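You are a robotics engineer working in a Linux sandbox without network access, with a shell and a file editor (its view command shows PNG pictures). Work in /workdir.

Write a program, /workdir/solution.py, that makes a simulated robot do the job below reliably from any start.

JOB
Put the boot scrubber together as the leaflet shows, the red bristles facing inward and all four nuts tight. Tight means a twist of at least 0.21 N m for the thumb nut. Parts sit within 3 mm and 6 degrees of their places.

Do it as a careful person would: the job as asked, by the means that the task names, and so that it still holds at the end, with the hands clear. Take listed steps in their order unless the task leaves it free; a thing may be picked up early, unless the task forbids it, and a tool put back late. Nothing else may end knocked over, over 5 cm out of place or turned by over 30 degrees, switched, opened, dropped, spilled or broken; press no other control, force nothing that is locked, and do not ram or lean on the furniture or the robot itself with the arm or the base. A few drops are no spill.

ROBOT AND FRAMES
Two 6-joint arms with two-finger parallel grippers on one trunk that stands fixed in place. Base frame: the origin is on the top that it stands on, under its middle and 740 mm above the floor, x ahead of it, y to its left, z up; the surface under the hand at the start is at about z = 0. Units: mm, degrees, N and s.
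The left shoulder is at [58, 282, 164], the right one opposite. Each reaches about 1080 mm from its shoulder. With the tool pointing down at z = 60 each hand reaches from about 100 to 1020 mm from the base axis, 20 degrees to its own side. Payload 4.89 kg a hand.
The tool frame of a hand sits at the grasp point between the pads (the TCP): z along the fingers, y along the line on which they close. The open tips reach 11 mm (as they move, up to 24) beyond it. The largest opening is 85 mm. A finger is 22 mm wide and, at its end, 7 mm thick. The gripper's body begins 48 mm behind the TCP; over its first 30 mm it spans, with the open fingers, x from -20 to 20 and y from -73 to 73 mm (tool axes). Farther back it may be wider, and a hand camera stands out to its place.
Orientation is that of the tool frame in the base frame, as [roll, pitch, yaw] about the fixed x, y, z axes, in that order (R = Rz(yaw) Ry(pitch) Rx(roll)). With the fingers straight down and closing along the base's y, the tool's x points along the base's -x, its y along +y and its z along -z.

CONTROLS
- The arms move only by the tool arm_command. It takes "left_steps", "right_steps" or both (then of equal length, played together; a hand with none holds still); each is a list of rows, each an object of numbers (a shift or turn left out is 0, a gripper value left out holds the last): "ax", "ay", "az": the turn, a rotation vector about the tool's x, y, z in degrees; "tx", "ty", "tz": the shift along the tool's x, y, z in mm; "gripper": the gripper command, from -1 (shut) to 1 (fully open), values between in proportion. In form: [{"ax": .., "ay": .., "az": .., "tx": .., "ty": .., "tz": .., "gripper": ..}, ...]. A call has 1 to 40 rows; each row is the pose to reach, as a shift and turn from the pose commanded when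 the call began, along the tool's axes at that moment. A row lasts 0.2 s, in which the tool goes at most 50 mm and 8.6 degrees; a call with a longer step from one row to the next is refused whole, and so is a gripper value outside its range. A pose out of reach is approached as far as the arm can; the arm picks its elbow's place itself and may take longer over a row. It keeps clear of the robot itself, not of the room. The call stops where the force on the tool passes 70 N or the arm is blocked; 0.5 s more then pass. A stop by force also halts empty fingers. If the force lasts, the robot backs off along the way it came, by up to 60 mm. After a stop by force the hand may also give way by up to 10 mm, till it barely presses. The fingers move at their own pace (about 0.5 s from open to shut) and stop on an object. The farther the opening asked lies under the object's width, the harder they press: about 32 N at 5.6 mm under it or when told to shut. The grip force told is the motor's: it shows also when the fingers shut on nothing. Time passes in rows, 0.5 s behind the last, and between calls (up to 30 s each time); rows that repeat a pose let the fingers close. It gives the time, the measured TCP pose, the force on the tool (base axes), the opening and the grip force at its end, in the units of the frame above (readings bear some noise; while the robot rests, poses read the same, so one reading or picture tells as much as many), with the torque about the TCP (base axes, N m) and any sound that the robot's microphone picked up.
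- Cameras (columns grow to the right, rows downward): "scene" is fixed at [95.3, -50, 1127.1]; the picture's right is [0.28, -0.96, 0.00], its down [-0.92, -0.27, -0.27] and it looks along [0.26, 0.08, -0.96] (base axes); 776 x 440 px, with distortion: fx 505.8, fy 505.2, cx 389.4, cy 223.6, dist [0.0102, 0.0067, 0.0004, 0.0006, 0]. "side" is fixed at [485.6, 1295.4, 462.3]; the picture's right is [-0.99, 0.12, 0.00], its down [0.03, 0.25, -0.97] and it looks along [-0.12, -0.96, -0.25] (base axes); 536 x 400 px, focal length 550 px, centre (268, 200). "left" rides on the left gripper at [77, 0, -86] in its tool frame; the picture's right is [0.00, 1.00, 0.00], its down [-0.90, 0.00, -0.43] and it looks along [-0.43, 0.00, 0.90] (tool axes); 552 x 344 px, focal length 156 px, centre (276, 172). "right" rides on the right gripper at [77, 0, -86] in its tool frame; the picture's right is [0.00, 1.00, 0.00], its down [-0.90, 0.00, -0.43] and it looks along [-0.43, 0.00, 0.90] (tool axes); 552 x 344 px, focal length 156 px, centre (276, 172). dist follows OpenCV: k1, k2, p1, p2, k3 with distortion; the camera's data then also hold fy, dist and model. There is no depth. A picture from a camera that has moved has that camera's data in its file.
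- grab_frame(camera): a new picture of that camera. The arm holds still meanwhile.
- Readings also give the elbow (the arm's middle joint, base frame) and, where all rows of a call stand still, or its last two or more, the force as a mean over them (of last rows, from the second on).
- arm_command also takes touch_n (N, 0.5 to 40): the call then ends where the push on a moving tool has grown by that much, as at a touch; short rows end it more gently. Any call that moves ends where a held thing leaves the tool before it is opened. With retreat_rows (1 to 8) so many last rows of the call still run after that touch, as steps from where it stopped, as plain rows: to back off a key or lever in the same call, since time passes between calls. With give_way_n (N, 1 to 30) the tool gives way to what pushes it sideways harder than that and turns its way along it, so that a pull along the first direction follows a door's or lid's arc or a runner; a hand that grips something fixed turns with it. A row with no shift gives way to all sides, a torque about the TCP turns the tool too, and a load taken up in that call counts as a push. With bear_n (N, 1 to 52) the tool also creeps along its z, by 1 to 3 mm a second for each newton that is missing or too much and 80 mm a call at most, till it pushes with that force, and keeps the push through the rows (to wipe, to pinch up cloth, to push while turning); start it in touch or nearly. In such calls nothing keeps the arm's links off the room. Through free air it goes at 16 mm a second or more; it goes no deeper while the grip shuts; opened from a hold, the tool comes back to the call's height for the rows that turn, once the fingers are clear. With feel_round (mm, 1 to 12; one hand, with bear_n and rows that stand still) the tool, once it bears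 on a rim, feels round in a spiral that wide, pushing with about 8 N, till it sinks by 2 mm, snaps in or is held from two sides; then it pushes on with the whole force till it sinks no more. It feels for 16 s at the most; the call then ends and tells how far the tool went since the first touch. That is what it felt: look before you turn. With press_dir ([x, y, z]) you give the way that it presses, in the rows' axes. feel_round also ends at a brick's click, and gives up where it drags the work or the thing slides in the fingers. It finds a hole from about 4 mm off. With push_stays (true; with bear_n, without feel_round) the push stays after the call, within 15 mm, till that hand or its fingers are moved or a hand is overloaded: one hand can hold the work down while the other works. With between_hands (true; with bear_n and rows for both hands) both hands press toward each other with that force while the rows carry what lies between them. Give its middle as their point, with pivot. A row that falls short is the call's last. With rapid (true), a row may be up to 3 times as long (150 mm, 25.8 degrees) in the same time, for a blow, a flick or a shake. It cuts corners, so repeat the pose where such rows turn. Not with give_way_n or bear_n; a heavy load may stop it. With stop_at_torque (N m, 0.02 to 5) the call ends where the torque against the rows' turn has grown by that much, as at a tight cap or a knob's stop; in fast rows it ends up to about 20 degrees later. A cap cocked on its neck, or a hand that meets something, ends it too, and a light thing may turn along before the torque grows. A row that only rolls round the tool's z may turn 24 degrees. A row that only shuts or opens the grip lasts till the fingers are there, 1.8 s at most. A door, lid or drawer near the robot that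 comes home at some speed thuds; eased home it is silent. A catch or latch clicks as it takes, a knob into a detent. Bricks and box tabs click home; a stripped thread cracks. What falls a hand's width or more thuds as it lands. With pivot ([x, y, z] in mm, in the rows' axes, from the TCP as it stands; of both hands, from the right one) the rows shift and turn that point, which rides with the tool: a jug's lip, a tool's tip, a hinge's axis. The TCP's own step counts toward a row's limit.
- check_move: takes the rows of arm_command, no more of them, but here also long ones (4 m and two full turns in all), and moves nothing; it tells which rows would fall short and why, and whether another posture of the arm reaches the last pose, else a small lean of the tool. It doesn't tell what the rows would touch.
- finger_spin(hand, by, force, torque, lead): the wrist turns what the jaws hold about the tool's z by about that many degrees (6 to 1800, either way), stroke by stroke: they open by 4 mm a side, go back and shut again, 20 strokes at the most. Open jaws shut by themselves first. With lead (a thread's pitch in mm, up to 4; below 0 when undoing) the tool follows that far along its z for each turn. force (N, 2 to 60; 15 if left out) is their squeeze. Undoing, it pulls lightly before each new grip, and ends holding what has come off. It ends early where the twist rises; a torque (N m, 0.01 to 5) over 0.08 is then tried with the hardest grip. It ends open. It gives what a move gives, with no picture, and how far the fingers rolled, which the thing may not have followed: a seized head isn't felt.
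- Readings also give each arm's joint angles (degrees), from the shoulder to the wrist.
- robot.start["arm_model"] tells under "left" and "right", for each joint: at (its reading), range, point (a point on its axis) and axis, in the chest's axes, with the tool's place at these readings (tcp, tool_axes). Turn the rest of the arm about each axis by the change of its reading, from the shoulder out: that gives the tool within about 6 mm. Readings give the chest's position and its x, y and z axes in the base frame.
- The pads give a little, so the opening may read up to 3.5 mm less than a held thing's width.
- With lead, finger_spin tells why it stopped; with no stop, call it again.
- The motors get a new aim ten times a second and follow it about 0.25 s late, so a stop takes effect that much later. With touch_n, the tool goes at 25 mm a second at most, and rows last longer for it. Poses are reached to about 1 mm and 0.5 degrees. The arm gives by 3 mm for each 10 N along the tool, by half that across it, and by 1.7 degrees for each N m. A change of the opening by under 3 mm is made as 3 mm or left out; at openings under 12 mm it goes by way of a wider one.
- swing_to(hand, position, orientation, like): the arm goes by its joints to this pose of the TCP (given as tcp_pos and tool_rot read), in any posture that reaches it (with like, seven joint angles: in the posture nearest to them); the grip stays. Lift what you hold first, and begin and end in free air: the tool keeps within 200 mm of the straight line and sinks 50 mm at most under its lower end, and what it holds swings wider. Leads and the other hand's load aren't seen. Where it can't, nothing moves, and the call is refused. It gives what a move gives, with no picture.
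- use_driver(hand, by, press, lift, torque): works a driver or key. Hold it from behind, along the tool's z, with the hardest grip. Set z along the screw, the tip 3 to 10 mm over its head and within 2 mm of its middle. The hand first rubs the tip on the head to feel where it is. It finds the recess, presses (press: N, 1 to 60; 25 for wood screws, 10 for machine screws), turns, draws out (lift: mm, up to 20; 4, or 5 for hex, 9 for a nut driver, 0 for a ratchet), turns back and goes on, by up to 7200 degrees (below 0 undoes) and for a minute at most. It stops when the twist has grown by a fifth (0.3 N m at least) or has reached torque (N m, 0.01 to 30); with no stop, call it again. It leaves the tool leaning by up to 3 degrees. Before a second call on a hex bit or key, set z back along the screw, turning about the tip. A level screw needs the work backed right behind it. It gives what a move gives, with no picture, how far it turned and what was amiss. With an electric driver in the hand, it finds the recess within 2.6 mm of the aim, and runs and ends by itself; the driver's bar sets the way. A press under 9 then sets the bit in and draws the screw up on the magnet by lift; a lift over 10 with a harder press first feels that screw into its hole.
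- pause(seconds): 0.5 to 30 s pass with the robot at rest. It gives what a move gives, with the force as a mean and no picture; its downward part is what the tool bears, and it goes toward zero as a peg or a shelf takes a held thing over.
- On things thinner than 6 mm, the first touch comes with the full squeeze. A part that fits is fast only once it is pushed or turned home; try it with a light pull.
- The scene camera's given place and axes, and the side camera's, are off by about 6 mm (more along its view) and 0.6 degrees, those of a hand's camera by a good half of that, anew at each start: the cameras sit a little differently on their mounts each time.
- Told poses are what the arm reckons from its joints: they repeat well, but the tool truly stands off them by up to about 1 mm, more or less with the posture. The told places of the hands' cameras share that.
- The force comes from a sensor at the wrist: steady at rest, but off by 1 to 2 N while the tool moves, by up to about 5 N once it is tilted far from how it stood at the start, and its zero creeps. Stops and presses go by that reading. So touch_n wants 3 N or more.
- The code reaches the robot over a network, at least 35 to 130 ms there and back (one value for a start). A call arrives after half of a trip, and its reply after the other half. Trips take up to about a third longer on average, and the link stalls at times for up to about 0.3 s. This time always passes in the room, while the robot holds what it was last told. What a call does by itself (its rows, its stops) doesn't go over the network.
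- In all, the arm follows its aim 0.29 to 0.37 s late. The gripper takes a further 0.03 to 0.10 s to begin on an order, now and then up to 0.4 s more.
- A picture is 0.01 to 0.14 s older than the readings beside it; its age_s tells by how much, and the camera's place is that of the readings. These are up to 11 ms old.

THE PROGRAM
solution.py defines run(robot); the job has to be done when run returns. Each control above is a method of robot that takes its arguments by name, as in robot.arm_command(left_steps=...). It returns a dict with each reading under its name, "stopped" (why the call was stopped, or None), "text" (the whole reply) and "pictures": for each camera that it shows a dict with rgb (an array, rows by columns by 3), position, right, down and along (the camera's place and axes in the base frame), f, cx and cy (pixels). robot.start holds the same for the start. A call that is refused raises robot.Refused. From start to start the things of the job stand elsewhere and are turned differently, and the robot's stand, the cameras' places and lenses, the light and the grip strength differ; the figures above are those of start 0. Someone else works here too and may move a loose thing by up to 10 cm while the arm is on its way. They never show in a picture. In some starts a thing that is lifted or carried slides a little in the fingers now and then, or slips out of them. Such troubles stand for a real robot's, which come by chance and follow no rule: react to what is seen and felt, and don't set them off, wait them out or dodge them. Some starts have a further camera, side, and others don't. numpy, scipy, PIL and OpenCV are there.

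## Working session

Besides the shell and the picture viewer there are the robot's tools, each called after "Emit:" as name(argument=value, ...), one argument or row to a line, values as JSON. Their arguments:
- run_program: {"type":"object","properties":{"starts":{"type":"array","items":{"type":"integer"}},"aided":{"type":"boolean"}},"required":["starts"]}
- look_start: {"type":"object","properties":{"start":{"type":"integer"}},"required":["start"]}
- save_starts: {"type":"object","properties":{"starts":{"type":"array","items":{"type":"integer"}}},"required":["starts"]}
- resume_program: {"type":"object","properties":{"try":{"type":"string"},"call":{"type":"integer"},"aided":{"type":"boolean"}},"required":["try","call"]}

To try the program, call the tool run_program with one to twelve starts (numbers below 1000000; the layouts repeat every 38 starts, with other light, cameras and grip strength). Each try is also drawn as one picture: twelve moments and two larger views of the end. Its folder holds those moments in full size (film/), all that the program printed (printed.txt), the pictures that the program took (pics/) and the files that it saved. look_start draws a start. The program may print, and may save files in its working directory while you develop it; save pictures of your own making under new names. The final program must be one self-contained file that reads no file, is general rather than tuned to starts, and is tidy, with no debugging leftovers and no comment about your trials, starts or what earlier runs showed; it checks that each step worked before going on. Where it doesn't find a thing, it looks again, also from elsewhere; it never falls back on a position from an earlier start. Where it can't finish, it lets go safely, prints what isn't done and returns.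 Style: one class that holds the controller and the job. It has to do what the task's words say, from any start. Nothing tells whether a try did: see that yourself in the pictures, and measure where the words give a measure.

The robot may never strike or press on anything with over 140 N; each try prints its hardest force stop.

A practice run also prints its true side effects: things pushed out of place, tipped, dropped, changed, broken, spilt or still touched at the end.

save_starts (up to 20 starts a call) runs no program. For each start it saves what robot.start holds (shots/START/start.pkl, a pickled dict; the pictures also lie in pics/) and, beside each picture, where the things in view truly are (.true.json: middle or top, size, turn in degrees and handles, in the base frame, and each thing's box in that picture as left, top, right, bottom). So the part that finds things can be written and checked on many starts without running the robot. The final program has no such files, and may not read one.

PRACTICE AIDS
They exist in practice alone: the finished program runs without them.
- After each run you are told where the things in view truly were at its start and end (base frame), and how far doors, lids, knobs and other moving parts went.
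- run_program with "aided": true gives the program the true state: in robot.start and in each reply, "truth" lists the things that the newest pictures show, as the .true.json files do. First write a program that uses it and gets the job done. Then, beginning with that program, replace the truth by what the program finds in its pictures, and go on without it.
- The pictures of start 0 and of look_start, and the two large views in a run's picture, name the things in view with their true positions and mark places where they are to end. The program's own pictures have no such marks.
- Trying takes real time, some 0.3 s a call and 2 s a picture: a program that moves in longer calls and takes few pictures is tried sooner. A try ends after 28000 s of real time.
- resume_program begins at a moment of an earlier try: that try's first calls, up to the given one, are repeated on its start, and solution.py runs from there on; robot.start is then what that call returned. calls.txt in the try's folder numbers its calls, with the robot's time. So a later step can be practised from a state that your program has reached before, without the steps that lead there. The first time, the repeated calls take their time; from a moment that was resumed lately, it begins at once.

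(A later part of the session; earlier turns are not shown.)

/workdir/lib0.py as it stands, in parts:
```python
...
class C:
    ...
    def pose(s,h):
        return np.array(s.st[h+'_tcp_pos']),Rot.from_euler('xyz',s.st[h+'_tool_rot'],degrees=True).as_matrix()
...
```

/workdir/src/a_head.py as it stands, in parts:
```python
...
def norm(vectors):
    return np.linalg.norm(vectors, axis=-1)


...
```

```bash
cd /workdir && ls && ls src runs && cat src/a_head.py
```

```text
cal0.pkl
geo.py
kin0.py
lib0.py
mock.py
mont.py
pics
runs
shots
solution.py
src
start0
t1.py
t2.py
t3.py
t4.py
t5.py
tplan.py
tr.py
v
runs:
003_start0
004_start0
005_start0
006_start18
006_start34
006_start8
006_start9
007_start1
007_start2
007_start3

src:
a_head.py
c_class.py
d_plan.py
e_job0.py
z_dev0.py
"""Assembles the boot scrubber: sole brushes, mud plate, sleeves, side brushes, thumb nuts.

A tool "state" is [x, y, z, heading, lean, roll]; with the three angles at 0 the fingers point
down and the hand camera is on the robot's side. A "frame" is a 4 x 4 pose. A part's frame has
its origin in the middle of its underside, x along its length and z up. Units: mm, degrees, N.
"""
import itertools
from types import SimpleNamespace as Record

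import cv2
import numpy as np
from scipy import ndimage
from scipy.optimize import least_squares
from scipy.spatial.transform import Rotation

# The robot. The right arm is the mirror image of the left one.
SIDE = {"left": 1, "right": -1}
SHOULDER = np.array([60.0, 420.0, 164.0])
UPPER_ARM, FOREARM, WRIST_OFFSET, WRIST_LINK, HAND_LENGTH = 425.0, 392.0, 134.0, 100.0, 242.0
CAMERA = np.array([77.0, 0.0, -86.0])
PARK = np.array([330.0, 620.0, 300.0, -60.0, 0.0, 0.0])
WIDE_OPEN = 85.0
UP = np.array([0.0, 0.0, 1.0])

# The kit. size: the part's box; grip: the TCP's height over its underside; hand: whose side it
# usually lies on; seats: x, y, z and turn in the frame of the base, whose origin is under the middle
# pocket; entry: the height of its underside where it first meets the base.
BASE_TOP, STUD_TOP = 16.0, 114.0
STUDS = [(100, -58), (100, 58), (-100, 58), (-100, -58)]
KIT = {
    "sole brush": Record(size=(130, 36, 45), grip=34.0, round=False, entry=25.0, hand="left",
                         seats=[(0, y, BASE_TOP, 0) for y in (58, -58, 0)]),
    "mud plate": Record(size=(140, 5, 52), grip=48.0, round=False, entry=36.0, hand="left",
                        seats=[(0, -106, BASE_TOP, 0)]),
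    "spacer sleeve": Record(size=(22, 22, 46), grip=48.0, round=True, entry=STUD_TOP, hand="left",
                            seats=[(x, y, BASE_TOP, 0) for x, y in STUDS]),
    "side brush": Record(size=(160, 54, 36), grip=30.0, round=False, entry=STUD_TOP, hand="right",
                         seats=[(87, 0, 62, 90), (-87, 0, 62, -90)]),
    "thumb nut": Record(size=(33, 33, 19), grip=27.0, round=True, entry=STUD_TOP, hand="right",
                        seats=[(x, y, 98, 0) for x, y in STUDS]),
}
HOLDER_FLOOR = 6.0
NUT_PITCH, NUT_RUN, NUT_TORQUE = 1.25, 7.5, 0.36
LEAFLET_SIZE, LEAFLET_LEAN = (420.0, 297.0), 27.0


def frame(x=0.0, y=0.0, z=0.0, yaw=0.0, pitch=0.0, roll=0.0):
    result = np.eye(4)
    result[:3, :3] = Rotation.from_euler("ZYX", [yaw, pitch, roll], degrees=True).as_matrix()
    result[:3, 3] = x, y, z
    return result


def apply(pose, points):
    return np.asarray(points, float) @ pose[:3, :3].T + pose[:3, 3]


def yaw_of(pose):
    return np.degrees(np.arctan2(pose[1, 0], pose[0, 0]))


def wrap(angle, period=360.0):
    return (angle + period / 2) % period - period / 2


def norm(vectors):
    return np.linalg.norm(vectors, axis=-1)


def unit(vectors):
    return vectors / np.maximum(norm(vectors), 1e-9)[..., None]


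def tool_axes(states):
    angles = np.asarray(states)[..., 3:] * [1, -1, 1]
    return Rotation.from_euler("ZYX", angles, degrees=True).as_matrix() * [-1, 1, -1]


def tool_frame(state):
    result = np.eye(4)
    result[:3, :3], result[:3, 3] = tool_axes(state), state[:3]
    return result


def mirrored(states, hand):
    side = SIDE[hand]
    return np.asarray(states, float) * [1, side, 1, side, 1, side]


def raised(state, by):
    return state + np.array([0, 0, by, 0, 0, 0])


def backed(states, by):
    """The states drawn back along the fingers."""
    result = np.array(states, float)
    result[..., :3] -= by * tool_axes(result)[..., 2]
    return result


def tip_reach(opening):
    """How far the fingertips stand out beyond the TCP."""
    return np.sqrt(57.5 ** 2 - (opening / 2 - 5.5) ** 2) - 33.0


def hand_balls(opening):
    """Balls (x, y, z, radius) in the tool frame that cover the fingers, gripper, camera and wrist."""
    half, tip = opening / 2, tip_reach(opening)
    finger = [(half + 3.7, tip - 4, 4), (half + 3.7, tip - 13, 4), (half + 5, tip - 23, 5.5),
              (half + 9, tip - 34, 8), (half + 18, tip - 46, 10), (half + 22, tip - 58, 11), (half / 2 + 38, -70, 14)]
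    balls = [(x, side * y, z, r) for y, z, r in finger for x in (-8, 0, 8) for side in (-1, 1)]
    balls += [(0, 0, z, 42) for z in (-100, -140, -190, -245)]
    balls += [(55, 0, -105, 14), (84, -8, -100, 20), (84, 8, -100, 20)]
    return np.array(balls, float)


def segment_distance(points, start, end):
    along = end - start
    share = np.clip(((points - start) * along).sum(-1) / (along * along).sum(-1), 0, 1)
    return norm(points - start - share[..., None] * along)


def sampled(waypoints, step, turn):
    """States along the waypoints, without the first, at most step mm and turn degrees apart."""
    states = []
    for a, b in zip(waypoints[:-1], waypoints[1:]):
        count = int(np.ceil(max(norm((b - a)[:3]) / step, np.abs(b - a)[3:].sum() / turn) - 1e-6))
        states += [a + (b - a) * (i + 1) / count for i in range(count)]
    return np.array(states or [waypoints[-1]])
```

```bash
cd /workdir && cat src/c_class.py
```

```text
class BootScrubberJob:
    def __init__(self, robot):
        self.robot = robot
        self.reading = dict(robot.start)
        self.state = {hand: self.measured_state(hand) for hand in SIDE}
        self.opening = {hand: WIDE_OPEN for hand in SIDE}
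        self.load = {hand: None for hand in SIDE}
        self.mount = {hand: np.zeros(6) for hand in SIDE}
        self.base = self.leaflet = self.holder = None
        self.loose = []
        self.fitted = []

    # ---------------------------------------------------------------- driving the arms

    def call(self, control, **arguments):
        reply = getattr(self.robot, control)(**arguments)
        self.reading.update(reply)
        return reply

    def measured_state(self, hand):
        axes = Rotation.from_euler("xyz", self.reading[hand + "_tool_rot"], degrees=True).as_matrix()
        angles = Rotation.from_matrix(axes * [-1, 1, -1]).as_euler("ZYX", degrees=True) * [1, -1, 1]
        joints = self.reading[hand + "_joint angles"]
        unwound = SIDE[hand] * (joints[6] - joints[0])
        angles[0] = unwound + wrap(angles[0] - unwound)
        return np.r_[self.reading[hand + "_tcp_pos"], angles]

    def width(self, hand):
        return self.reading[hand + "_gripper_width"]

    def rows(self, hand, states):
        start, axes = self.state[hand], tool_axes(self.state[hand])
        shifts = (states[:, :3] - start[:3]) @ axes
        turns = Rotation.from_matrix(axes.T @ tool_axes(states)).as_rotvec(degrees=True)
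        return [dict(zip(("tx", "ty", "tz", "ax", "ay", "az"), row)) for row in np.c_[shifts, turns].tolist()]

    def move(self, hand, *waypoints, step=45.0, opening=None, **options):
        """Goes straight from waypoint to waypoint; tells whether the last one was reached."""
        states = sampled([self.state[hand], *waypoints], step, 8.0)
        while len(states):
            turned = np.abs(states[:40, 3:] - self.state[hand][3:]).sum(1) > 170
            count = turned.argmax() if turned.any() else len(turned)
            batch, states = states[:count], states[count:]
            rows = self.rows(hand, batch)
            if opening is not None:
                rows[0]["gripper"] = 2 * opening / WIDE_OPEN - 1
                self.opening[hand] = opening
            reply = self.call("arm_command", **{hand + "_steps": rows}, **options)
            reached = self.measured_state(hand)
            if reply["stopped"] or np.abs(reached - batch[-1]).max() > 3.5:
                line = sampled([self.state[hand], *batch], 0.1, 0.1)
                nearest = line[norm(line - reached).argmin()]
                self.state[hand] = nearest if "row's line" in str(reply["stopped"]) else reached
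                return False
            self.state[hand] = batch[-1]
        return True

    def grip(self, hand, opening):
        self.opening[hand] = opening
        self.call("arm_command", **{hand + "_steps": [{"gripper": 2 * opening / WIDE_OPEN - 1}]})

    # ---------------------------------------------------------------- planning

    def links(self, hand, states):
        """The arm's posture for each state, mirrored onto the left arm."""
        states = mirrored(states, hand)
        axes = tool_axes(states)
        wrist = states[:, :3] - HAND_LENGTH * axes[..., 2]
        out = wrist - SHOULDER
        radius = np.maximum(norm(out[:, :2]), WRIST_OFFSET)
        pan = np.arctan2(out[:, 1], out[:, 0]) + np.arcsin(WRIST_OFFSET / radius)
        ahead = np.c_[np.cos(pan), np.sin(pan), 0 * pan]
        inward = np.cross(ahead, UP)
        link = unit(np.cross(inward, axes[..., 2]))
        knee = wrist - WRIST_LINK * link
        far, high = ((knee - SHOULDER) * ahead).sum(1), knee[:, 2] - SHOULDER[2]
        bend = np.arccos(np.clip((far ** 2 + high ** 2 - UPPER_ARM ** 2 - FOREARM ** 2)
                                 / (2 * UPPER_ARM * FOREARM), -1, 1))
        lift = np.arctan2(far, high) - np.arctan2(FOREARM * np.sin(bend), UPPER_ARM + FOREARM * np.cos(bend))
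        elbow = SHOULDER + UPPER_ARM * (np.sin(lift)[:, None] * ahead + np.cos(lift)[:, None] * UP)
        twist = np.degrees(np.arctan2(-(link * axes[..., 1]).sum(1), -(link * axes[..., 0]).sum(1)))
        unwound = states[:, 3] - np.degrees(pan)
        twist = unwound + wrap(twist - unwound)
        fixed = np.zeros_like(wrist)
        foot = fixed + SHOULDER * [1, 1, 0]
        trunk = [(foot, foot + 188 * UP, 65), (foot, foot + 34 * UP, 84),
                 (fixed + SHOULDER, SHOULDER + 166 * inward, 61), (SHOULDER + 138 * inward, elbow + 138 * inward, 73),
                 (fixed, fixed + 55 * UP, 38), (fixed + [-5, 0, 107], fixed + [-110, 0, 107], 20),
                 (fixed + [-23, 0, 100], fixed + [-152, 0, 700], 22)]
        slack = np.min([170 - np.abs(twist), 3 * (159 - np.degrees(bend)), np.degrees(bend) - 12], axis=0)
        return Record(tcp=states[:, :3], axes=axes, knee=knee, inward=inward, trunk=trunk, slack=slack, twist=twist)

    def arm_room(self, hand, states, opening):
        """By how much each state keeps clear of the joints' ends and of the robot itself."""
        arm = self.links(hand, states)
        half = opening / 2
        balls = [(0, 0, z, 44) for z in (-90, -130, -170)] + [(0, 0, -255, 34), (86, 0, -100, 11)]
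        balls += [(0, side * y, z, 17) for side in (-1, 1) for y, z in ((half - 1, 2), (half + 11, -28), (half / 2 + 36, -67))]
        balls = np.array(balls, float)
        points = list(arm.tcp + np.einsum("nij,kj->kni", arm.axes, balls[:, :3]))
        points += [arm.knee, arm.knee - 145 * arm.inward]
        radii = np.r_[balls[:, 3], 47, 54][:, None]
        gaps = [(segment_distance(np.array(points), a, b) - radii).min(0) - r for a, b, r in arm.trunk]
        return np.minimum(np.min(gaps, axis=0) - 15, 2 * arm.slack)

    def obstacles(self, skip=None):
        """Boxes (frame of the underside, size, round or not) around everything on the bench."""
        boxes = [(part.pose, KIT[part.kind].size, KIT[part.kind].round) for part in self.loose if part is not skip]
        if self.base is not None:
            boxes += [(self.base @ frame(*seat), KIT[kind].size, KIT[kind].round) for kind, seat in self.fitted]
            boxes += [(self.base @ frame(x, y), (9, 9, STUD_TOP), True) for x, y in STUDS]
            boxes += [(self.base @ frame(y=-20.5), (250, 225, BASE_TOP), False),
                      (self.base @ frame(y=-106), (152, 17, 36), False)]
        if self.holder is not None:
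            boxes += [(self.holder, (160, 40, HOLDER_FLOOR), False), (self.holder, (152, 16, 24), False)]
        if self.leaflet is not None:
            boxes += [(self.leaflet @ frame(pitch=LEAFLET_LEAN), (12, LEAFLET_SIZE[0] + 10, LEAFLET_SIZE[1]), False),
                      (self.leaflet @ frame(x=135), (110, LEAFLET_SIZE[0], 150), False),
                      (frame(x=self.leaflet[0, 3] + 395), (400, 4000, 1500), False)]
        return boxes

    def hand_room(self, states, opening, load=None, skip=None):
        """By how much the hand and its load keep clear of the things, and their lowest point."""
        balls = hand_balls(opening)
        if load is not None:
            length, width, _ = KIT[load.kind].size
            underside = [(x, y, 5) for x in np.linspace(5 - length / 2, length / 2 - 5, length // 10)
                         for y in np.linspace(-width / 2, width / 2, width // 12 + 2)]
            balls = np.r_[balls, np.c_[apply(load.held, underside), np.full(len(underside), 5)]]
        points = states[:, :3] + np.einsum("nij,kj->kni", tool_axes(states), balls[:, :3])
        room = np.full(len(states), 100.0)
        for pose, size, is_round in self.obstacles(skip):
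            half = np.array(size) / 2
            local = (points - pose[:3, 3]) @ pose[:3, :3] - half * UP
            beyond = np.abs(local) - half
            if is_round:
                beyond = np.stack([norm(local[..., :2]) - half[0], beyond[..., 2]], -1)
            gaps = norm(np.maximum(beyond, 0)) + np.minimum(beyond.max(-1), 0)
            room = np.minimum(room, (gaps - balls[:, 3:]).min(0))
        return room, (points[..., 2] - balls[:, 3:]).min(0)

    def route(self, hand, goal, opening):
        """The shortest of some simple ways to the goal that passes over the things, or None."""
        start = self.state[hand]
        hubs = [None] + [mirrored([x, y, 0, 0, 0, 0], hand) for x, y in ((330, 200), (380, 420), (230, 130), (300, 650))]
        ways = [[start, goal]]
        for height, hub, rise, sink in itertools.product((0, 150, 205, 260, 330), hubs, (1, 0), (1, 0)):
            height = height or max(start[2], goal[2])
            way = [start] + [raised(start, max(height - start[2], 0))] * rise
            if hub is not None:
                way.append(np.r_[hub[:2], height, (start[3] + goal[3]) / 2, 0, 0])
            ways.append(way + [raised(goal, max(height - goal[2], 0))] * sink + [goal])
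        ways.sort(key=lambda way: sum(max(norm(d[:3]), 5.6 * np.abs(d[3:]).sum()) + 0.2 * norm(d[:3])
                                      for d in np.diff(way, axis=0)))
        for way in ways:
            states = np.r_[[start], sampled(way, 12.0, 6.0)]
            room = self.arm_room(hand, states, opening)
            if room.min() < min(8, room[0] - 1, room[-1] - 1):
                continue
            room, lowest = self.hand_room(states, opening, self.load[hand])
            room = np.minimum(room, lowest - 52)
            if room.min() >= min(14, room[0] - 1, room[-1] - 1):
                return way[1:]
        return None

    def travel(self, hand, goal, opening=None):
        """Takes the hand to the goal with the other one out of the way; tells whether it got there."""
        other = "left" if hand == "right" else "right"
        if self.state[other][1] * SIDE[other] < PARK[1] - 30 and goal[1] * SIDE[hand] < PARK[1]:
            self.travel(other, mirrored(PARK, other))
        way = self.route(hand, goal, max(self.width(hand), opening or 0))
        return way is not None and self.move(hand, *way, opening=opening)

    def grasp_states(self, pose, kind, leans, slides=(0,)):
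        """Tool states that hold a part standing at the pose, with the pads at the same place on it."""
        spec = KIT[kind]
        pad = tip_reach(spec.size[1]) - 10
        headings = wrap(yaw_of(pose)) + np.arange(-540, 541, 15 if spec.round else 180)
        states = np.array([np.r_[apply(pose, [slide, 0, spec.grip - pad + 7 * np.sin(np.radians(abs(lean)))]), heading, lean, 0]
                           for heading in headings[np.abs(headings) < 290] for lean in leans for slide in slides])
        return backed(states, pad)

    def rate_grasps(self, hand, part, states):
        """A merit for each way to take the part (below 0: not possible) and the opening to come with."""
        width = KIT[part.kind].size[1]
        merit, openings = np.full(len(states), -1.0), np.zeros(len(states))
        for spare in (18, 12, 8):
            opening = width + spare
            approach = [backed(states, by) for by in (0, 20, 45, 75)]
            arm = np.min([self.arm_room(hand, s, opening) for s in approach], axis=0)
            keep = np.flatnonzero(arm > 0)
            if not len(keep):
                continue
            room = np.min([self.hand_room(s[keep], opening, skip=part)[0] for s in approach], axis=0)
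            lowest = self.hand_room(states[keep], opening, skip=part)[1]
            value = 50 + 3 * np.minimum(room, 7) + 0.3 * np.minimum(room, 25) + np.minimum(arm[keep], 15) + 0.7 * spare
            value[(room < 1) | (lowest < 1)] = -1
            better = value > merit[keep]
            merit[keep[better]], openings[keep[better]] = value[better], opening
        return merit, openings
```

```bash
cd /workdir && cat src/d_plan.py src/e_job0.py src/z_dev0.py
```

```text
    def seat_states(self, hand, kind, seat, held):
        """The upright tool states that put a part, held like this, into the seat; the best come first."""
        spec = KIT[kind]
        target = self.base @ frame(*seat)
        facing = yaw_of(tool_frame(np.zeros(6)) @ held)
        period = 15 if spec.round else 360 if kind == "side brush" else 180
        headings = wrap(yaw_of(target) - facing) + np.arange(-360, 361, period)
        states = np.zeros((len(headings), 6))
        states[:, 3] = headings
        states[:, :3] = target[:3, 3] - tool_axes(states) @ held[:3, 3]
        opening = spec.size[1] + 7
        above = raised(states, spec.entry + 15 - seat[2])
        arm = np.minimum(self.arm_room(hand, states, opening), self.arm_room(hand, above, opening))
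        room = np.minimum(self.hand_room(states, opening)[0], self.hand_room(above, opening)[0])
        merit = 3 * np.minimum(room, 10) + np.minimum(arm, 25) - np.abs(headings - self.state[hand][3]) / 30
        return [states[i] for i in np.argsort(-merit) if arm[i] > 0 and room[i] > -3]

    def in_reach(self, hand, state, opening):
        """Asks the controller whether it would follow the way to this grasp."""
        way = self.route(hand, backed(state, 75), opening)
        if way is None:
            return False
        rows = self.rows(hand, sampled([self.state[hand], *way, state], 150.0, 45.0))
        return "would fall short" not in self.robot.check_move(**{hand + "_steps": rows})["text"]

    def plan_grasp(self, hand, part, seat, confirm=True):
        """A grasp that serves to fit the part; failing that, a leaning one that serves to set it aside."""
        spec = KIT[part.kind]
        states = self.grasp_states(part.pose, part.kind, [0])
        merit, openings = self.rate_grasps(hand, part, states)
        direct = np.array([value > 0 and (spec.round or bool(
            self.seat_states(hand, part.kind, seat, np.linalg.inv(tool_frame(state)) @ part.pose)))
            for state, value in zip(states, merit)])
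        merit[direct] += 100
        if confirm or not direct.any():
            leans = range(-50, 51, 10)
            more = self.grasp_states(part.pose, part.kind, leans, (0,) if spec.round else (0, -20, 20, -40, 40))
            more_merit, more_openings = self.rate_grasps(hand, part, more)
            more_merit -= 0.5 * np.abs(more[:, 4]) + 0.1 * norm(more[:, :2] - part.pose[:2, 3])
            states, merit, openings = np.r_[states, more], np.r_[merit, more_merit], np.r_[openings, more_openings]
            direct = np.r_[direct, np.zeros(len(more), bool)]
        order = np.argsort(np.abs(states[:, 3] - self.state[hand][3]) / 30 - merit)
        refused = []
        for i in order[merit[order] > 0]:
            if len(refused) > 12 or any(norm(states[i] - state) < 9 for state in refused):
                continue
            if not confirm or self.in_reach(hand, states[i], openings[i]):
                return Record(state=states[i], opening=openings[i], direct=direct[i], merit=merit[i])
            refused.append(states[i])
        return None

    def viewpoints(self, hand, point, heights, offsets, heading, headings=None):
        """Upright states from which the camera has the point in clear view; the best come first.

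        The camera is one of the heights above the point, which lies one of the offsets toward the fingers.
        """
        headings = heading + np.arange(-360, 361, 15) if headings is None else headings
        options = np.array(list(itertools.product(range(len(heights)), range(len(offsets)), headings)))
        states = np.zeros((len(options), 6))
        states[:, 3] = options[:, 2]
        axes = tool_axes(states)
        height, offset = (np.take(values, options[:, i].astype(int)) for i, values in enumerate((heights, offsets)))
        eye = point + height[:, None] * UP + offset[:, None] * axes[..., 0]
        states[:, :3] = eye - axes @ CAMERA
        room, lowest = self.hand_room(states, WIDE_OPEN)
        good = (self.arm_room(hand, states, WIDE_OPEN) > 10) & (room > 15) & (lowest > 66)
        sight = np.linspace(point, eye, 8) * [1, SIDE[hand], 1]
        for a, b, radius in self.links(hand, states).trunk:
            good &= segment_distance(sight[1:], a, b).min(0) > radius + 12
        cost = 60 * options[:, 0] + 45 * options[:, 1] + np.abs(options[:, 2] - heading)
        return [states[i] for i in np.argsort(cost) if good[i]]

    def look_from(self, hand, states):
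        """A picture from the first of the states that the hand gets to, or None."""
        for state in states[:6]:
            if self.travel(hand, state, WIDE_OPEN):
                return self.look(hand)
        return None

    def look(self, hand, tag=''):
        r=self.call('grab_frame',camera=hand)
        LOG.append(dict(tag=self.tag,hand=hand,pic=r['pictures'][hand],truth=r.get('truth'),state=self.measured_state(hand),width=self.width(hand),load=self.load[hand] and dict(vars(self.load[hand])),fitted=list(self.fitted)))
        return r
    def notice(self,r):
        for t in r['truth']:
            k=t['name']
            if 'base' in k: self.base=true_pose(t)
            if k=='leaflet': self.leaflet=true_pose(t)
            if k=='slotted holder': self.holder=true_pose(t)
            if k=='mud plate' and self.holder is None: self.holder=true_pose(t)@frame(z=-6)
            if k in KIT and t['foot_top_z'][0]<8:
                p=true_pose(t); self.loose=[q for q in self.loose if norm(q.pose[:2,3]-p[:2,3])>15]+[Record(kind=k,pose=p,tilt=t['tilt'],seen=len(LOG))]
    def inhand(self,hand,tag):
        self.tag=tag; r=self.look(hand); T=tool_frame(self.measured_state(hand)); L=self.load[hand]
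        c=[t for t in r['truth'] if t['name']==L.kind]; e=apply(T@L.held,[0,0,KIT[L.kind].size[2]/2])
        if not c: log('LOST',tag,L.kind); return None
        t=min(c,key=lambda t:norm(t['centre']-e)); d=(t['centre']-e)
        log('SLID' if norm(d)>1.8 or t['tilt']>1 else 'held',tag,L.kind,(d@T[:3,:3]).round(1),'tilt',t['tilt'],t['foot_top_z'],'w',self.width(hand),self.reading[hand+'_grip_force'])
        return d if norm(d)<20 else None
    def aside(self,hand):
        L=self.load[hand]; s=self.state[hand]; best=[]
        for x in range(200,520,30):
            for y in range(150,700,30):
                g=mirrored([x,y,0,0,0,0],hand); st=np.array([[*g[:2]+70*np.array(d),20,0,0,0] for d in ((0,0),(1,0),(-1,0),(0,1),(0,-1))])
                if norm(g[:2]-SHOULDER[:2]*[1,SIDE[hand]])>300: best.append((-min(self.hand_room(st,60)[0].min(),15)*20+norm(g[:2]-s[:2]),tuple(g)))
        g=np.array(min(best)[1]); g[2]=L.z; g[3:]=s[3:]
        while self.arm_room(hand,g[None],40)[0]<5: g[3]*=.9
        self.travel(hand,raised(g,62))
        if self.inhand(hand,'aside') is None: return
        self.move(hand,raised(g,12)); self.move(hand,raised(g,-4),step=4,touch_n=5); self.grip(hand,KIT[L.kind].size[1]+16); self.load[hand]=None; self.move(hand,backed(self.state[hand],75))
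    def fit(self,kind,seat):
        spec=KIT[kind]; hand=spec.hand
        for attempt in range(4):
            self.load[hand]=None
            c=[(self.plan_grasp(hand,p,seat,False),p) for p in self.loose if p.kind==kind and p.tilt<3]; c=[x for x in c if x[0]]
            if not c: log('NONE',kind); return
            g,part=max(c,key=lambda x:x[0].merit)
            self.tag='inspect '+kind
            top=apply(part.pose,[0,0,spec.size[2]])
            r=self.look_from(hand,self.viewpoints(hand,top,(130,170,220),(40,0,77,120) if spec.round else (77,40,0,120),g.state[3]))
            if r is None: log('NOVIEW',kind,top); r=self.look(hand)
            self.notice(r)
            old=part; c=[p for p in self.loose if p.kind==kind and p.seen==len(LOG)]
            self.loose=[p for p in self.loose if p is not old]
            if not c: log('GONE',kind); continue
            part=min(c,key=lambda p:norm(p.pose[:2,3]-top[:2]))
            if norm(part.pose[:2,3]-top[:2])>3: log('MOVED',kind,top,part.pose[:3,3])
            g=self.plan_grasp(hand,part,seat)
            if g is None: log('NOGRASP',kind); continue
            log('grasp',kind,g.state.round(),g.opening,g.direct,self.reading['time'])
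            if not(self.travel(hand,backed(g.state,75),g.opening) and self.move(hand,backed(g.state,40)) and self.move(hand,g.state,step=5,touch_n=8)):
                log('APPROACH FAILED'); self.move(hand,backed(g.state,75)); continue
            self.grip(hand,0); self.load[hand]=L=Record(kind=kind,held=np.linalg.inv(tool_frame(g.state))@part.pose,z=g.state[2]-part.pose[2,3])
            d=self.inhand(hand,'shut')
            if d is None: self.grip(hand,g.opening)
            self.move(hand,backed(raised(g.state,10),60))
            if self.inhand(hand,'lifted') is None: self.notice(self.reading); continue
            self.loose=[p for p in self.loose if p is not part]
            if not g.direct: self.aside(hand); self.tag='after'; self.notice(self.look(hand)); continue
            S=self.seat_states(hand,kind,seat,L.held)[0]; over=raised(S,spec.entry+15-seat[2])
            if not self.travel(hand,over): log('TRAVEL FAILED',kind)
            d=self.inhand(hand,'over')
            if d is None: self.tag='lost';self.notice(self.look_from(hand,[np.r_[(self.state[hand][:2]+g.state[:2])/2,300,self.state[hand][3:]],raised(self.state[hand],80)]) or self.reading); continue
            if norm(d)>1.8: S[:3]-=d; self.move(hand,raised(S,spec.entry+10-seat[2]))
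            self.move(hand,raised(S,-4),step=4,touch_n=6)
            e=self.measured_state(hand)[2]-S[2]-NUT_RUN*(kind=='thumb nut'); log('seat' if abs(e)<2 else 'HIGH',kind,round(e,1),self.reading[hand+'_force'])
            if e>2:
                r=self.call('arm_command',**{hand+'_steps':[{}]*3},bear_n=10,feel_round=4); log(r['text'].split('chest axes')[-1]); self.state[hand]=self.measured_state(hand)
                self.move(hand,np.r_[self.state[hand][:2],S[2]-4,S[3:]],step=4,touch_n=6); log('after feel',(self.measured_state(hand)-S).round(1))
            self.inhand(hand,'down')
            self.grip(hand,spec.size[1]+7); self.load[hand]=None; self.fitted.append((kind,seat))
            self.move(hand,raised(self.state[hand],45 if kind!='spacer sleeve' else 90)); self.tag='done '+kind; self.look(hand)
            return
    def run(self):
        self.notice(self.reading)
        self.tag='survey'
        for hand in SIDE: self.move(hand,np.r_[mirrored(PARK,hand)[:2],max(300,self.state[hand][2]),mirrored(PARK,hand)[3:]])
        self.notice(self.call('grab_frame',camera='scene'))
        if self.leaflet is None: self.leaflet=frame(apply(self.base,[[x,y,0] for x in(-125,125) for y in(-133,92)])[:,0].max()+15,self.base[1,3]-70); log('guess leaflet')
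        for hand in ('right','left'):
            self.tag='survey'
            for p in ([350,620,260,-90,0,0],[380,370,260,-90,0,0],[330,100,260,-90,0,0]):
                r=self.look_from(hand,[mirrored(p,hand),mirrored(raised(p,60),hand)])
                if r: self.notice(r)
                else: log('NO SURVEY',p)
            self.tag='stud'
            for (x,y),psi in zip(STUDS,(-170,-90,-10,70)):
                if not self.look_from(hand,self.viewpoints(hand,apply(self.base,[x,y,STUD_TOP]),(120,150),(0,),psi*SIDE[hand])): log('NO STUD VIEW')
        for kind,spec in KIT.items():
            for seat in spec.seats: self.fit(kind,seat)
import pickle,traceback
LOG=[];ERR=[]
np.set_printoptions(suppress=True,linewidth=200,precision=1)
def log(*a):
    with open('dev.txt','a') as f: print(len(LOG),*a,file=f)
def true_pose(t):
    k=t['name']; c=t['centre']
    if 'base' in k: return frame(c[0],c[1],0,t['yaw'])@frame(y=20.5)
    if k=='leaflet': return frame(c[0],c[1],0,t['yaw']+90)@frame(x=-96)
    return frame(c[0],c[1],t['foot_top_z'][0],t['yaw']-90*(k=='side brush'))
class Dev(BootScrubberJob):
    def move(self,hand,*w,**k):
        ok=super().move(hand,*w,**k); e=self.measured_state(hand)-self.state[hand]
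        ERR.append((hand,ok,e))
        if not ok and 'touch_n' not in k: log('SHORT',self.reading['stopped'],(self.measured_state(hand)-w[-1]).round(1),w[-1])
        x=[l for l in self.reading['text'].split('\n') if not l.startswith(('left','right','chest','time','stopped in'))]
        if x: log('TEXT',x)
        return ok
def run(robot):
    try: Dev(robot).run()
    except Exception: traceback.print_exc()
    pickle.dump(LOG,open('log.pkl','wb')); pickle.dump(ERR,open('err.pkl','wb'))
```

```bash
cd /workdir && cat mock.py tplan.py tr.py mont.py geo.py && cat t2.py
```

```text
# kinematic stand-in for the robot, to catch plain errors before a real try
import sys,os,time
src=open('solution.py').read(); from tr import *
s=int(sys.argv[1]); T=truth(s); st=start(s); st['truth']=T
os.chdir('/tmp'); open('dev.txt','w'); exec(src)
class M:
    Refused=KeyError
    def __init__(m): m.start=st; m.r=dict(st); m.held=None
    def arm_command(m,left_steps=None,right_steps=None,**k):
        h='left' if left_steps else 'right'; rows=left_steps or right_steps; r=rows[-1]; assert len(rows)<=40
        R=Rotation.from_euler('xyz',m.r[h+'_tool_rot'],degrees=True); d=R.apply([r.get(a,0) for a in('tx','ty','tz')])
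        if k.get('touch_n',9)<7: d[2]+=4
        m.r[h+'_tcp_pos']=m.r[h+'_tcp_pos']+d; prev=R; j=list(m.r[h+'_joint angles'])
        for q in rows:
            R2=R*Rotation.from_rotvec([q.get(a,0) for a in('ax','ay','az')],degrees=True); j[6]+=SIDE[h]*wrap(R2.as_euler('xyz',degrees=True)[2]-prev.as_euler('xyz',degrees=True)[2]); assert (R2*prev.inv()).magnitude()<.15; prev=R2
        m.r[h+'_joint angles']=j; m.r[h+'_tool_rot']=R2.as_euler('xyz',degrees=True); m.r['time']+=.6+.2*len(rows)
        if m.held: m.held['centre']=m.held['centre']+d; m.held['foot_top_z']=m.held['foot_top_z']+d[2]
        if 'gripper' in rows[0]:
            m.r[h+'_gripper_width']=(rows[0]['gripper']+1)*42.5; m.held=min([t for t in T if t['name'] in KIT],key=lambda t:norm(t['centre']-m.r[h+'_tcp_pos'])) if rows[0]['gripper']==-1 else None
            if m.held: m.r[h+'_gripper_width']=KIT[m.held['name']].size[1]
        return dict(m.r)
    def grab_frame(m,camera): return dict(pictures=st['pictures'],truth=T)
    def check_move(m,**k): assert len(list(k.values())[0])<=40; return dict(text='')
t0=time.time();m=M();run(m);print(s,'cpu',time.time()-t0,'sim',m.r['time'],len(LOG),[l for l in open('dev.txt') if 'NO' in l or 'FAIL' in l or 'SHORT' in l])
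exec(open('src/a_head.py').read()+open('src/c_class.py').read())
from tr import *
import time
def true_pose(t):
    k=t['name']; c=t['centre']
    if 'base' in k: return frame(c[0],c[1],0,t['yaw'])@frame(y=20.5)
    if k=='leaflet': return frame(c[0],c[1],0,t['yaw']+90)@frame(x=-96)
    return frame(c[0],c[1],t['foot_top_z'][0],t['yaw']-90*(k=='side brush'))
def setup(s):
    j=BootScrubberJob(Record(start=start(s)))
    for t in truth(s):
        k=t['name']
        if k in KIT: j.loose.append(Record(kind=k,pose=true_pose(t)))
        if 'base' in k: j.base=true_pose(t)
        if k=='leaflet': j.leaflet=true_pose(t)
        if k=='mud plate': j.holder=true_pose(t)@frame(z=-6)
    return j
if __name__=='__main__':
  for s in range(38):
    j=setup(s); o=[]; t0=time.time()
    for kind,spec in KIT.items():
        while any(p.kind==kind for p in j.loose):
            best=[]
            for p in j.loose:
                if p.kind!=kind: continue
                for L in(0,10,20,30,40,50,60):
                    S=j.grasp_states(p.pose,kind,{L,-L},(0,) if spec.round or L==0 else (0,-20,20,-40,40)); m,op=j.rate_grasps(spec.hand,p,S)
                    if m.max()>0:break
                i=m.argmax(); best.append((L+100*(m[i]<0),-m[i],len(best),p,S[i],op[i]))
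            L,m,_,p,S,op=min(best); 
            ar=j.arm_room(spec.hand,S[None],op)[0]; hr=j.hand_room(S[None],op,skip=p)[0][0]
            if L or hr<5 or ar<5: o.append(f'{kind[:4]} L{L} off{norm(S[:2]-p.pose[:2,3]):.0f} a{ar:.0f} h{hr:.0f}')
            j.loose=[q for q in j.loose if q is not p]
    print(s,'%.1f'%(time.time()-t0),' | '.join(o))
import json,glob,pickle,numpy as np
def truth(s):
    T=[]
    for f in sorted(glob.glob(f'shots/{s}/pics/*.true.json')):
        for t in json.load(open(f))['things']:
            c=t.get('centre') or t.get('top')
            if not any(u['name']==t['name'] and (u.get('centre') or u.get('top'))==c for u in T): T.append(t)
    return T
def start(s): return pickle.load(open(f'shots/{s}/start.pkl','rb'))
import sys,cv2,numpy as np
def mont(ims,cols,out,scale=1.0,labels=None):
    ims=[cv2.imread(i) if isinstance(i,str) else i for i in ims]
    ims=[cv2.resize(i,None,fx=scale,fy=scale,interpolation=cv2.INTER_AREA if scale<1 else cv2.INTER_CUBIC) for i in ims]
    h=max(i.shape[0] for i in ims);w=max(i.shape[1] for i in ims)
    rows=(len(ims)+cols-1)//cols
    M=np.zeros((rows*h,cols*w,3),np.uint8)
    for k,i in enumerate(ims):
        if i.ndim==2: i=np.dstack([i]*3)
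        M[k//cols*h:k//cols*h+i.shape[0],k%cols*w:k%cols*w+i.shape[1]]=i
        if labels: cv2.putText(M,str(labels[k]),(k%cols*w+3,k//cols*h+15),0,0.5,(0,255,255),1)
    cv2.imwrite(out,M)
if __name__=='__main__':
    mont(sys.argv[4:],int(sys.argv[2]),sys.argv[1],float(sys.argv[3]),[a[-28:] for a in sys.argv[4:]])
import numpy as np,cv2,pickle
from scipy.spatial.transform import Rotation as Rot
from scipy.optimize import least_squares
np.set_printoptions(suppress=True,linewidth=200,precision=2)
class Cam:
    def __init__(s,p,fix=np.zeros(6)):
        s.p=p; s.rgb=p['rgb']; R=np.array([p['right'],p['down'],p['along']]).T
        u,_,v=np.linalg.svd(R); s.R0=u@v; s.t0=np.array(p['position'],float); s.f=p['f']; s.c=np.array([p['cx'],p['cy']])-0.5; s.set(fix)
    def set(s,fix):
        s.R=s.R0@Rot.from_rotvec(fix[3:6],degrees=True).as_matrix(); s.t=s.t0+s.R0@fix[:3]; return s
    def proj(s,P):
        q=(np.asarray(P,float)-s.t)@s.R; return q[...,:2]/q[...,2:]*s.f+s.c
    def back(s,uv,z):
        uv=np.asarray(uv,float); d=np.concatenate([(uv-s.c)/s.f,np.ones(uv.shape[:-1]+(1,))],-1)@s.R.T
        return s.t+d*((z-s.t[2])/d[...,2:])
    def rect(s,o,ex,ey,xs,ys):
        P=np.array(o)+xs[None,:,None]*np.array(ex)+ys[:,None,None]*np.array(ey)
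        uv=s.proj(P).astype(np.float32); return cv2.remap(s.rgb,uv[...,0],uv[...,1],cv2.INTER_CUBIC)
from geo import *
from scipy.ndimage import map_coordinates as mc, gaussian_filter as gf
L=pickle.load(open('runs/004_start0/log.pkl','rb'))
idx=[i for i,(t,c,r) in enumerate(L) if t.startswith('base')]
V=[Cam(L[i][2]['pictures'][L[i][1]]) for i in idx]; H=[int(L[i][1]=='left') for i in idx]
P=dict(rx=0,ry=0,rz=0,ra=0,rb=0,rc=0,lx=0,ly=0,lz=0,la=0,lb=0,lc=0,x=392,y=-10,yaw=-83,hx=124,hy=111.5,hz=13,sx=99,sy0=-37,sy1=79,sz=114,px=68,py=21.5,pz=24.5,p0=-37,p1=20,p2=77.5,ky=-83,kx=72.5,kw=5,kz=36,df=0,ex=0,qx=0)
P.update(rx=.9,ry=-1.4,rz=-3,ra=.1,rb=.67)
K=list(P)
def W(p,q):
    return np.asarray(q,float)@Rot.from_euler('z',p['yaw'],degrees=True).as_matrix().T+[p['x'],p['y'],0]
def rectpts(cx,cy,hx,hy,z,nx,ny):
    o=[]
    for s in(-1,1):
        for u in np.linspace(-.9,.9,nx): o.append(([cx+u*hx,cy+s*hy,z],[0,s,0]))
        for u in np.linspace(-.8,.8,ny)*(ny>1): o.append(([cx+s*hx,cy+u*hy,z],[s,0,0]))
    return o
def model(p):
    o=[(a,b,'out') for a,b in rectpts(p['ex'],0,p['hx'],p['hy'],p['hz'],16,16)]
    for k in('p0','p1','p2'): o+=[(a,b,'ridge') for a,b in rectpts(p['qx'],p[k],p['px'],p['py'],p['pz'],8,4)]
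    o+=[(a,b,'out') for a,b in rectpts(p['qx'],p['ky'],p['kx'],p['kw'],p['kz'],10,1)]
    return np.array([a for a,b,c in o]),np.array([b for a,b,c in o]),[c for a,b,c in o]
def studs(p): return W(p,[[s*p['sx'],p[y],p['sz']] for s in(-1,1) for y in('sy0','sy1')])
def setc(p):
    for v,h in zip(V,H):
        v.set(np.array([p['rl'[h]+k] for k in 'xyzabc'])); v.f=v.p['f']+p['df']
for it,rng in enumerate((6,4,2.5,2,2)):
    setc(P); M,N,T=model(P); O=[];S=[]
    for k,v in enumerate(V):
        g=v.rgb.astype(float).mean(-1)
        Tn=np.cross(N,[0,0,1]); ss=np.arange(-rng,rng+.01,.1)
        Q=M[:,None,None]+N[:,None,None]*ss[None,:,None,None]+Tn[:,None,None]*np.linspace(-3,3,7)[None,None,:,None]
        uv=v.proj(W(P,Q)); pr=mc(g,[uv[...,1],uv[...,0]],order=3).mean(-1)
        for i in range(len(M)):
            c=uv[i,len(ss)//2,3]
            if not(8<c[0]<544 and 8<c[1]<192):continue
            d=gf(pr[i],5,order=1,mode='nearest') if T[i]=='out' else gf(pr[i],3,mode='nearest')
            j=d.argmax()
            if 2<j<len(ss)-3: O.append((k,i,uv[i,j,3]))
        for i,s in enumerate(studs(P)):
            if np.hypot(*(s-v.t)[:2])<12:
                xs=np.arange(-12,12.01,.2); im=v.rect(s,[1,0,0],[0,1,0],xs,xs)[...,0].astype(float)
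                bg=np.median(im); w=im>(bg+np.percentile(im,97))/2
                y,x=np.nonzero(w); S.append((k,i,v.proj(s+[xs[x].mean(),xs[y].mean(),0]),2*np.sqrt(w.sum()*.04/np.pi)))
    Ok=np.array([o[0] for o in O]);Oi=np.array([o[1] for o in O]);Ou=np.array([o[2] for o in O])
    def res(x,show=False):
        p=dict(zip(K,x)); setc(p); M,N,_=model(p); Mw=W(p,M); Nw=W(p,N)-W(p,[0,0,0]); r=[]
        for k,v in enumerate(V):
            m=Ok==k; i=Oi[m]; r.append(((v.back(Ou[m],Mw[i,2:])-Mw[i])*Nw[i]).sum(1))
        st=studs(p)
        for k,i,uv,dia in S:
            r.append(3*(V[k].back(uv,p['sz'])-st[i])[:2])
            if show: print(k,i,r[-1]/3,dia)
        r.append([(p['sz']-114)*5,p['df']*DF]); r.append(x[:12]*.05)
        return np.concatenate(r)
    DF=10
    s=least_squares(res,[P[k] for k in K],loss='soft_l1',f_scale=.3); P=dict(zip(K,s.x))
print({k:round(float(v),2) for k,v in P.items()},np.median(abs(s.fun))); res(s.x,True)
pickle.dump(P,open('cal0.pkl','wb'))
DF=0
s=least_squares(res,[P[k] for k in K],loss='soft_l1',f_scale=.3); P=dict(zip(K,s.x))
print({k:round(float(v),2) for k,v in P.items()},np.median(abs(s.fun)))
```

```bash
cd /workdir && python - <<'E'
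s=open('src/d_plan.py').read()
s=s.replace("""            more_merit -= 0.5 * np.abs(more[:, 4]) + 0.1 * norm(more[:, :2] - part.pose[:2, 3])
""","""            more_merit *= 1 - np.abs(more[:, 4]) / 160 - norm(more[:, :2] - part.pose[:2, 3]) / 800
""")
open('src/d_plan.py','w').write(s)
E
cat src/a_head.py src/c_class.py src/d_plan.py src/e_job0.py src/z_dev0.py > solution.py; python mock.py 8; grep -n side /tmp/dev.txt | head -20
```

```text
8 cpu 15.591910123825073 sim 295.20000000000016 107 ['78 NONE side brush\n']
16:30 held aside sole brush [ 0.   0.  -0.5] tilt 0 [ 62. 107.] w 36 0.1
53:68 grasp side brush [ 242. -247.   30.   20.    0.    0.] 72.0 True 194.99999999999997
54:69 held shut side brush [-0. -0.  0.] tilt 0 [0.0, 36.0] w 54 0.1
55:70 held lifted side brush [-0. -0.  0.] tilt 0 [ 70. 106.] w 54 0.1
56:71 held over side brush [0. 0. 0.] tilt 0 [129. 165.] w 54 0.1
57:71 seat side brush 0.0 [0.0, 0.0, 0.0]
58:72 held down side brush [0. 0. 0.] tilt 0 [62. 98.] w 54 0.1
59:74 grasp side brush [   9. -246.   32.  178.  -40.    0.] 72.0 False 213.2
60:75 held shut side brush [ 0. -0. -0.] tilt 0 [0.0, 36.0] w 54 0.1
61:76 held lifted side brush [ 0. -0. -0.] tilt 0 [56. 92.] w 54 0.1
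62:77 SLID aside side brush [-25.2 -44.6 -21.2] tilt 0 [62. 98.] w 54 0.1
63:78 NONE side brush
85:100 held aside thumb nut [ 0.3 -0.  -0.4] tilt 0 [62. 81.] w 33 0.1
```

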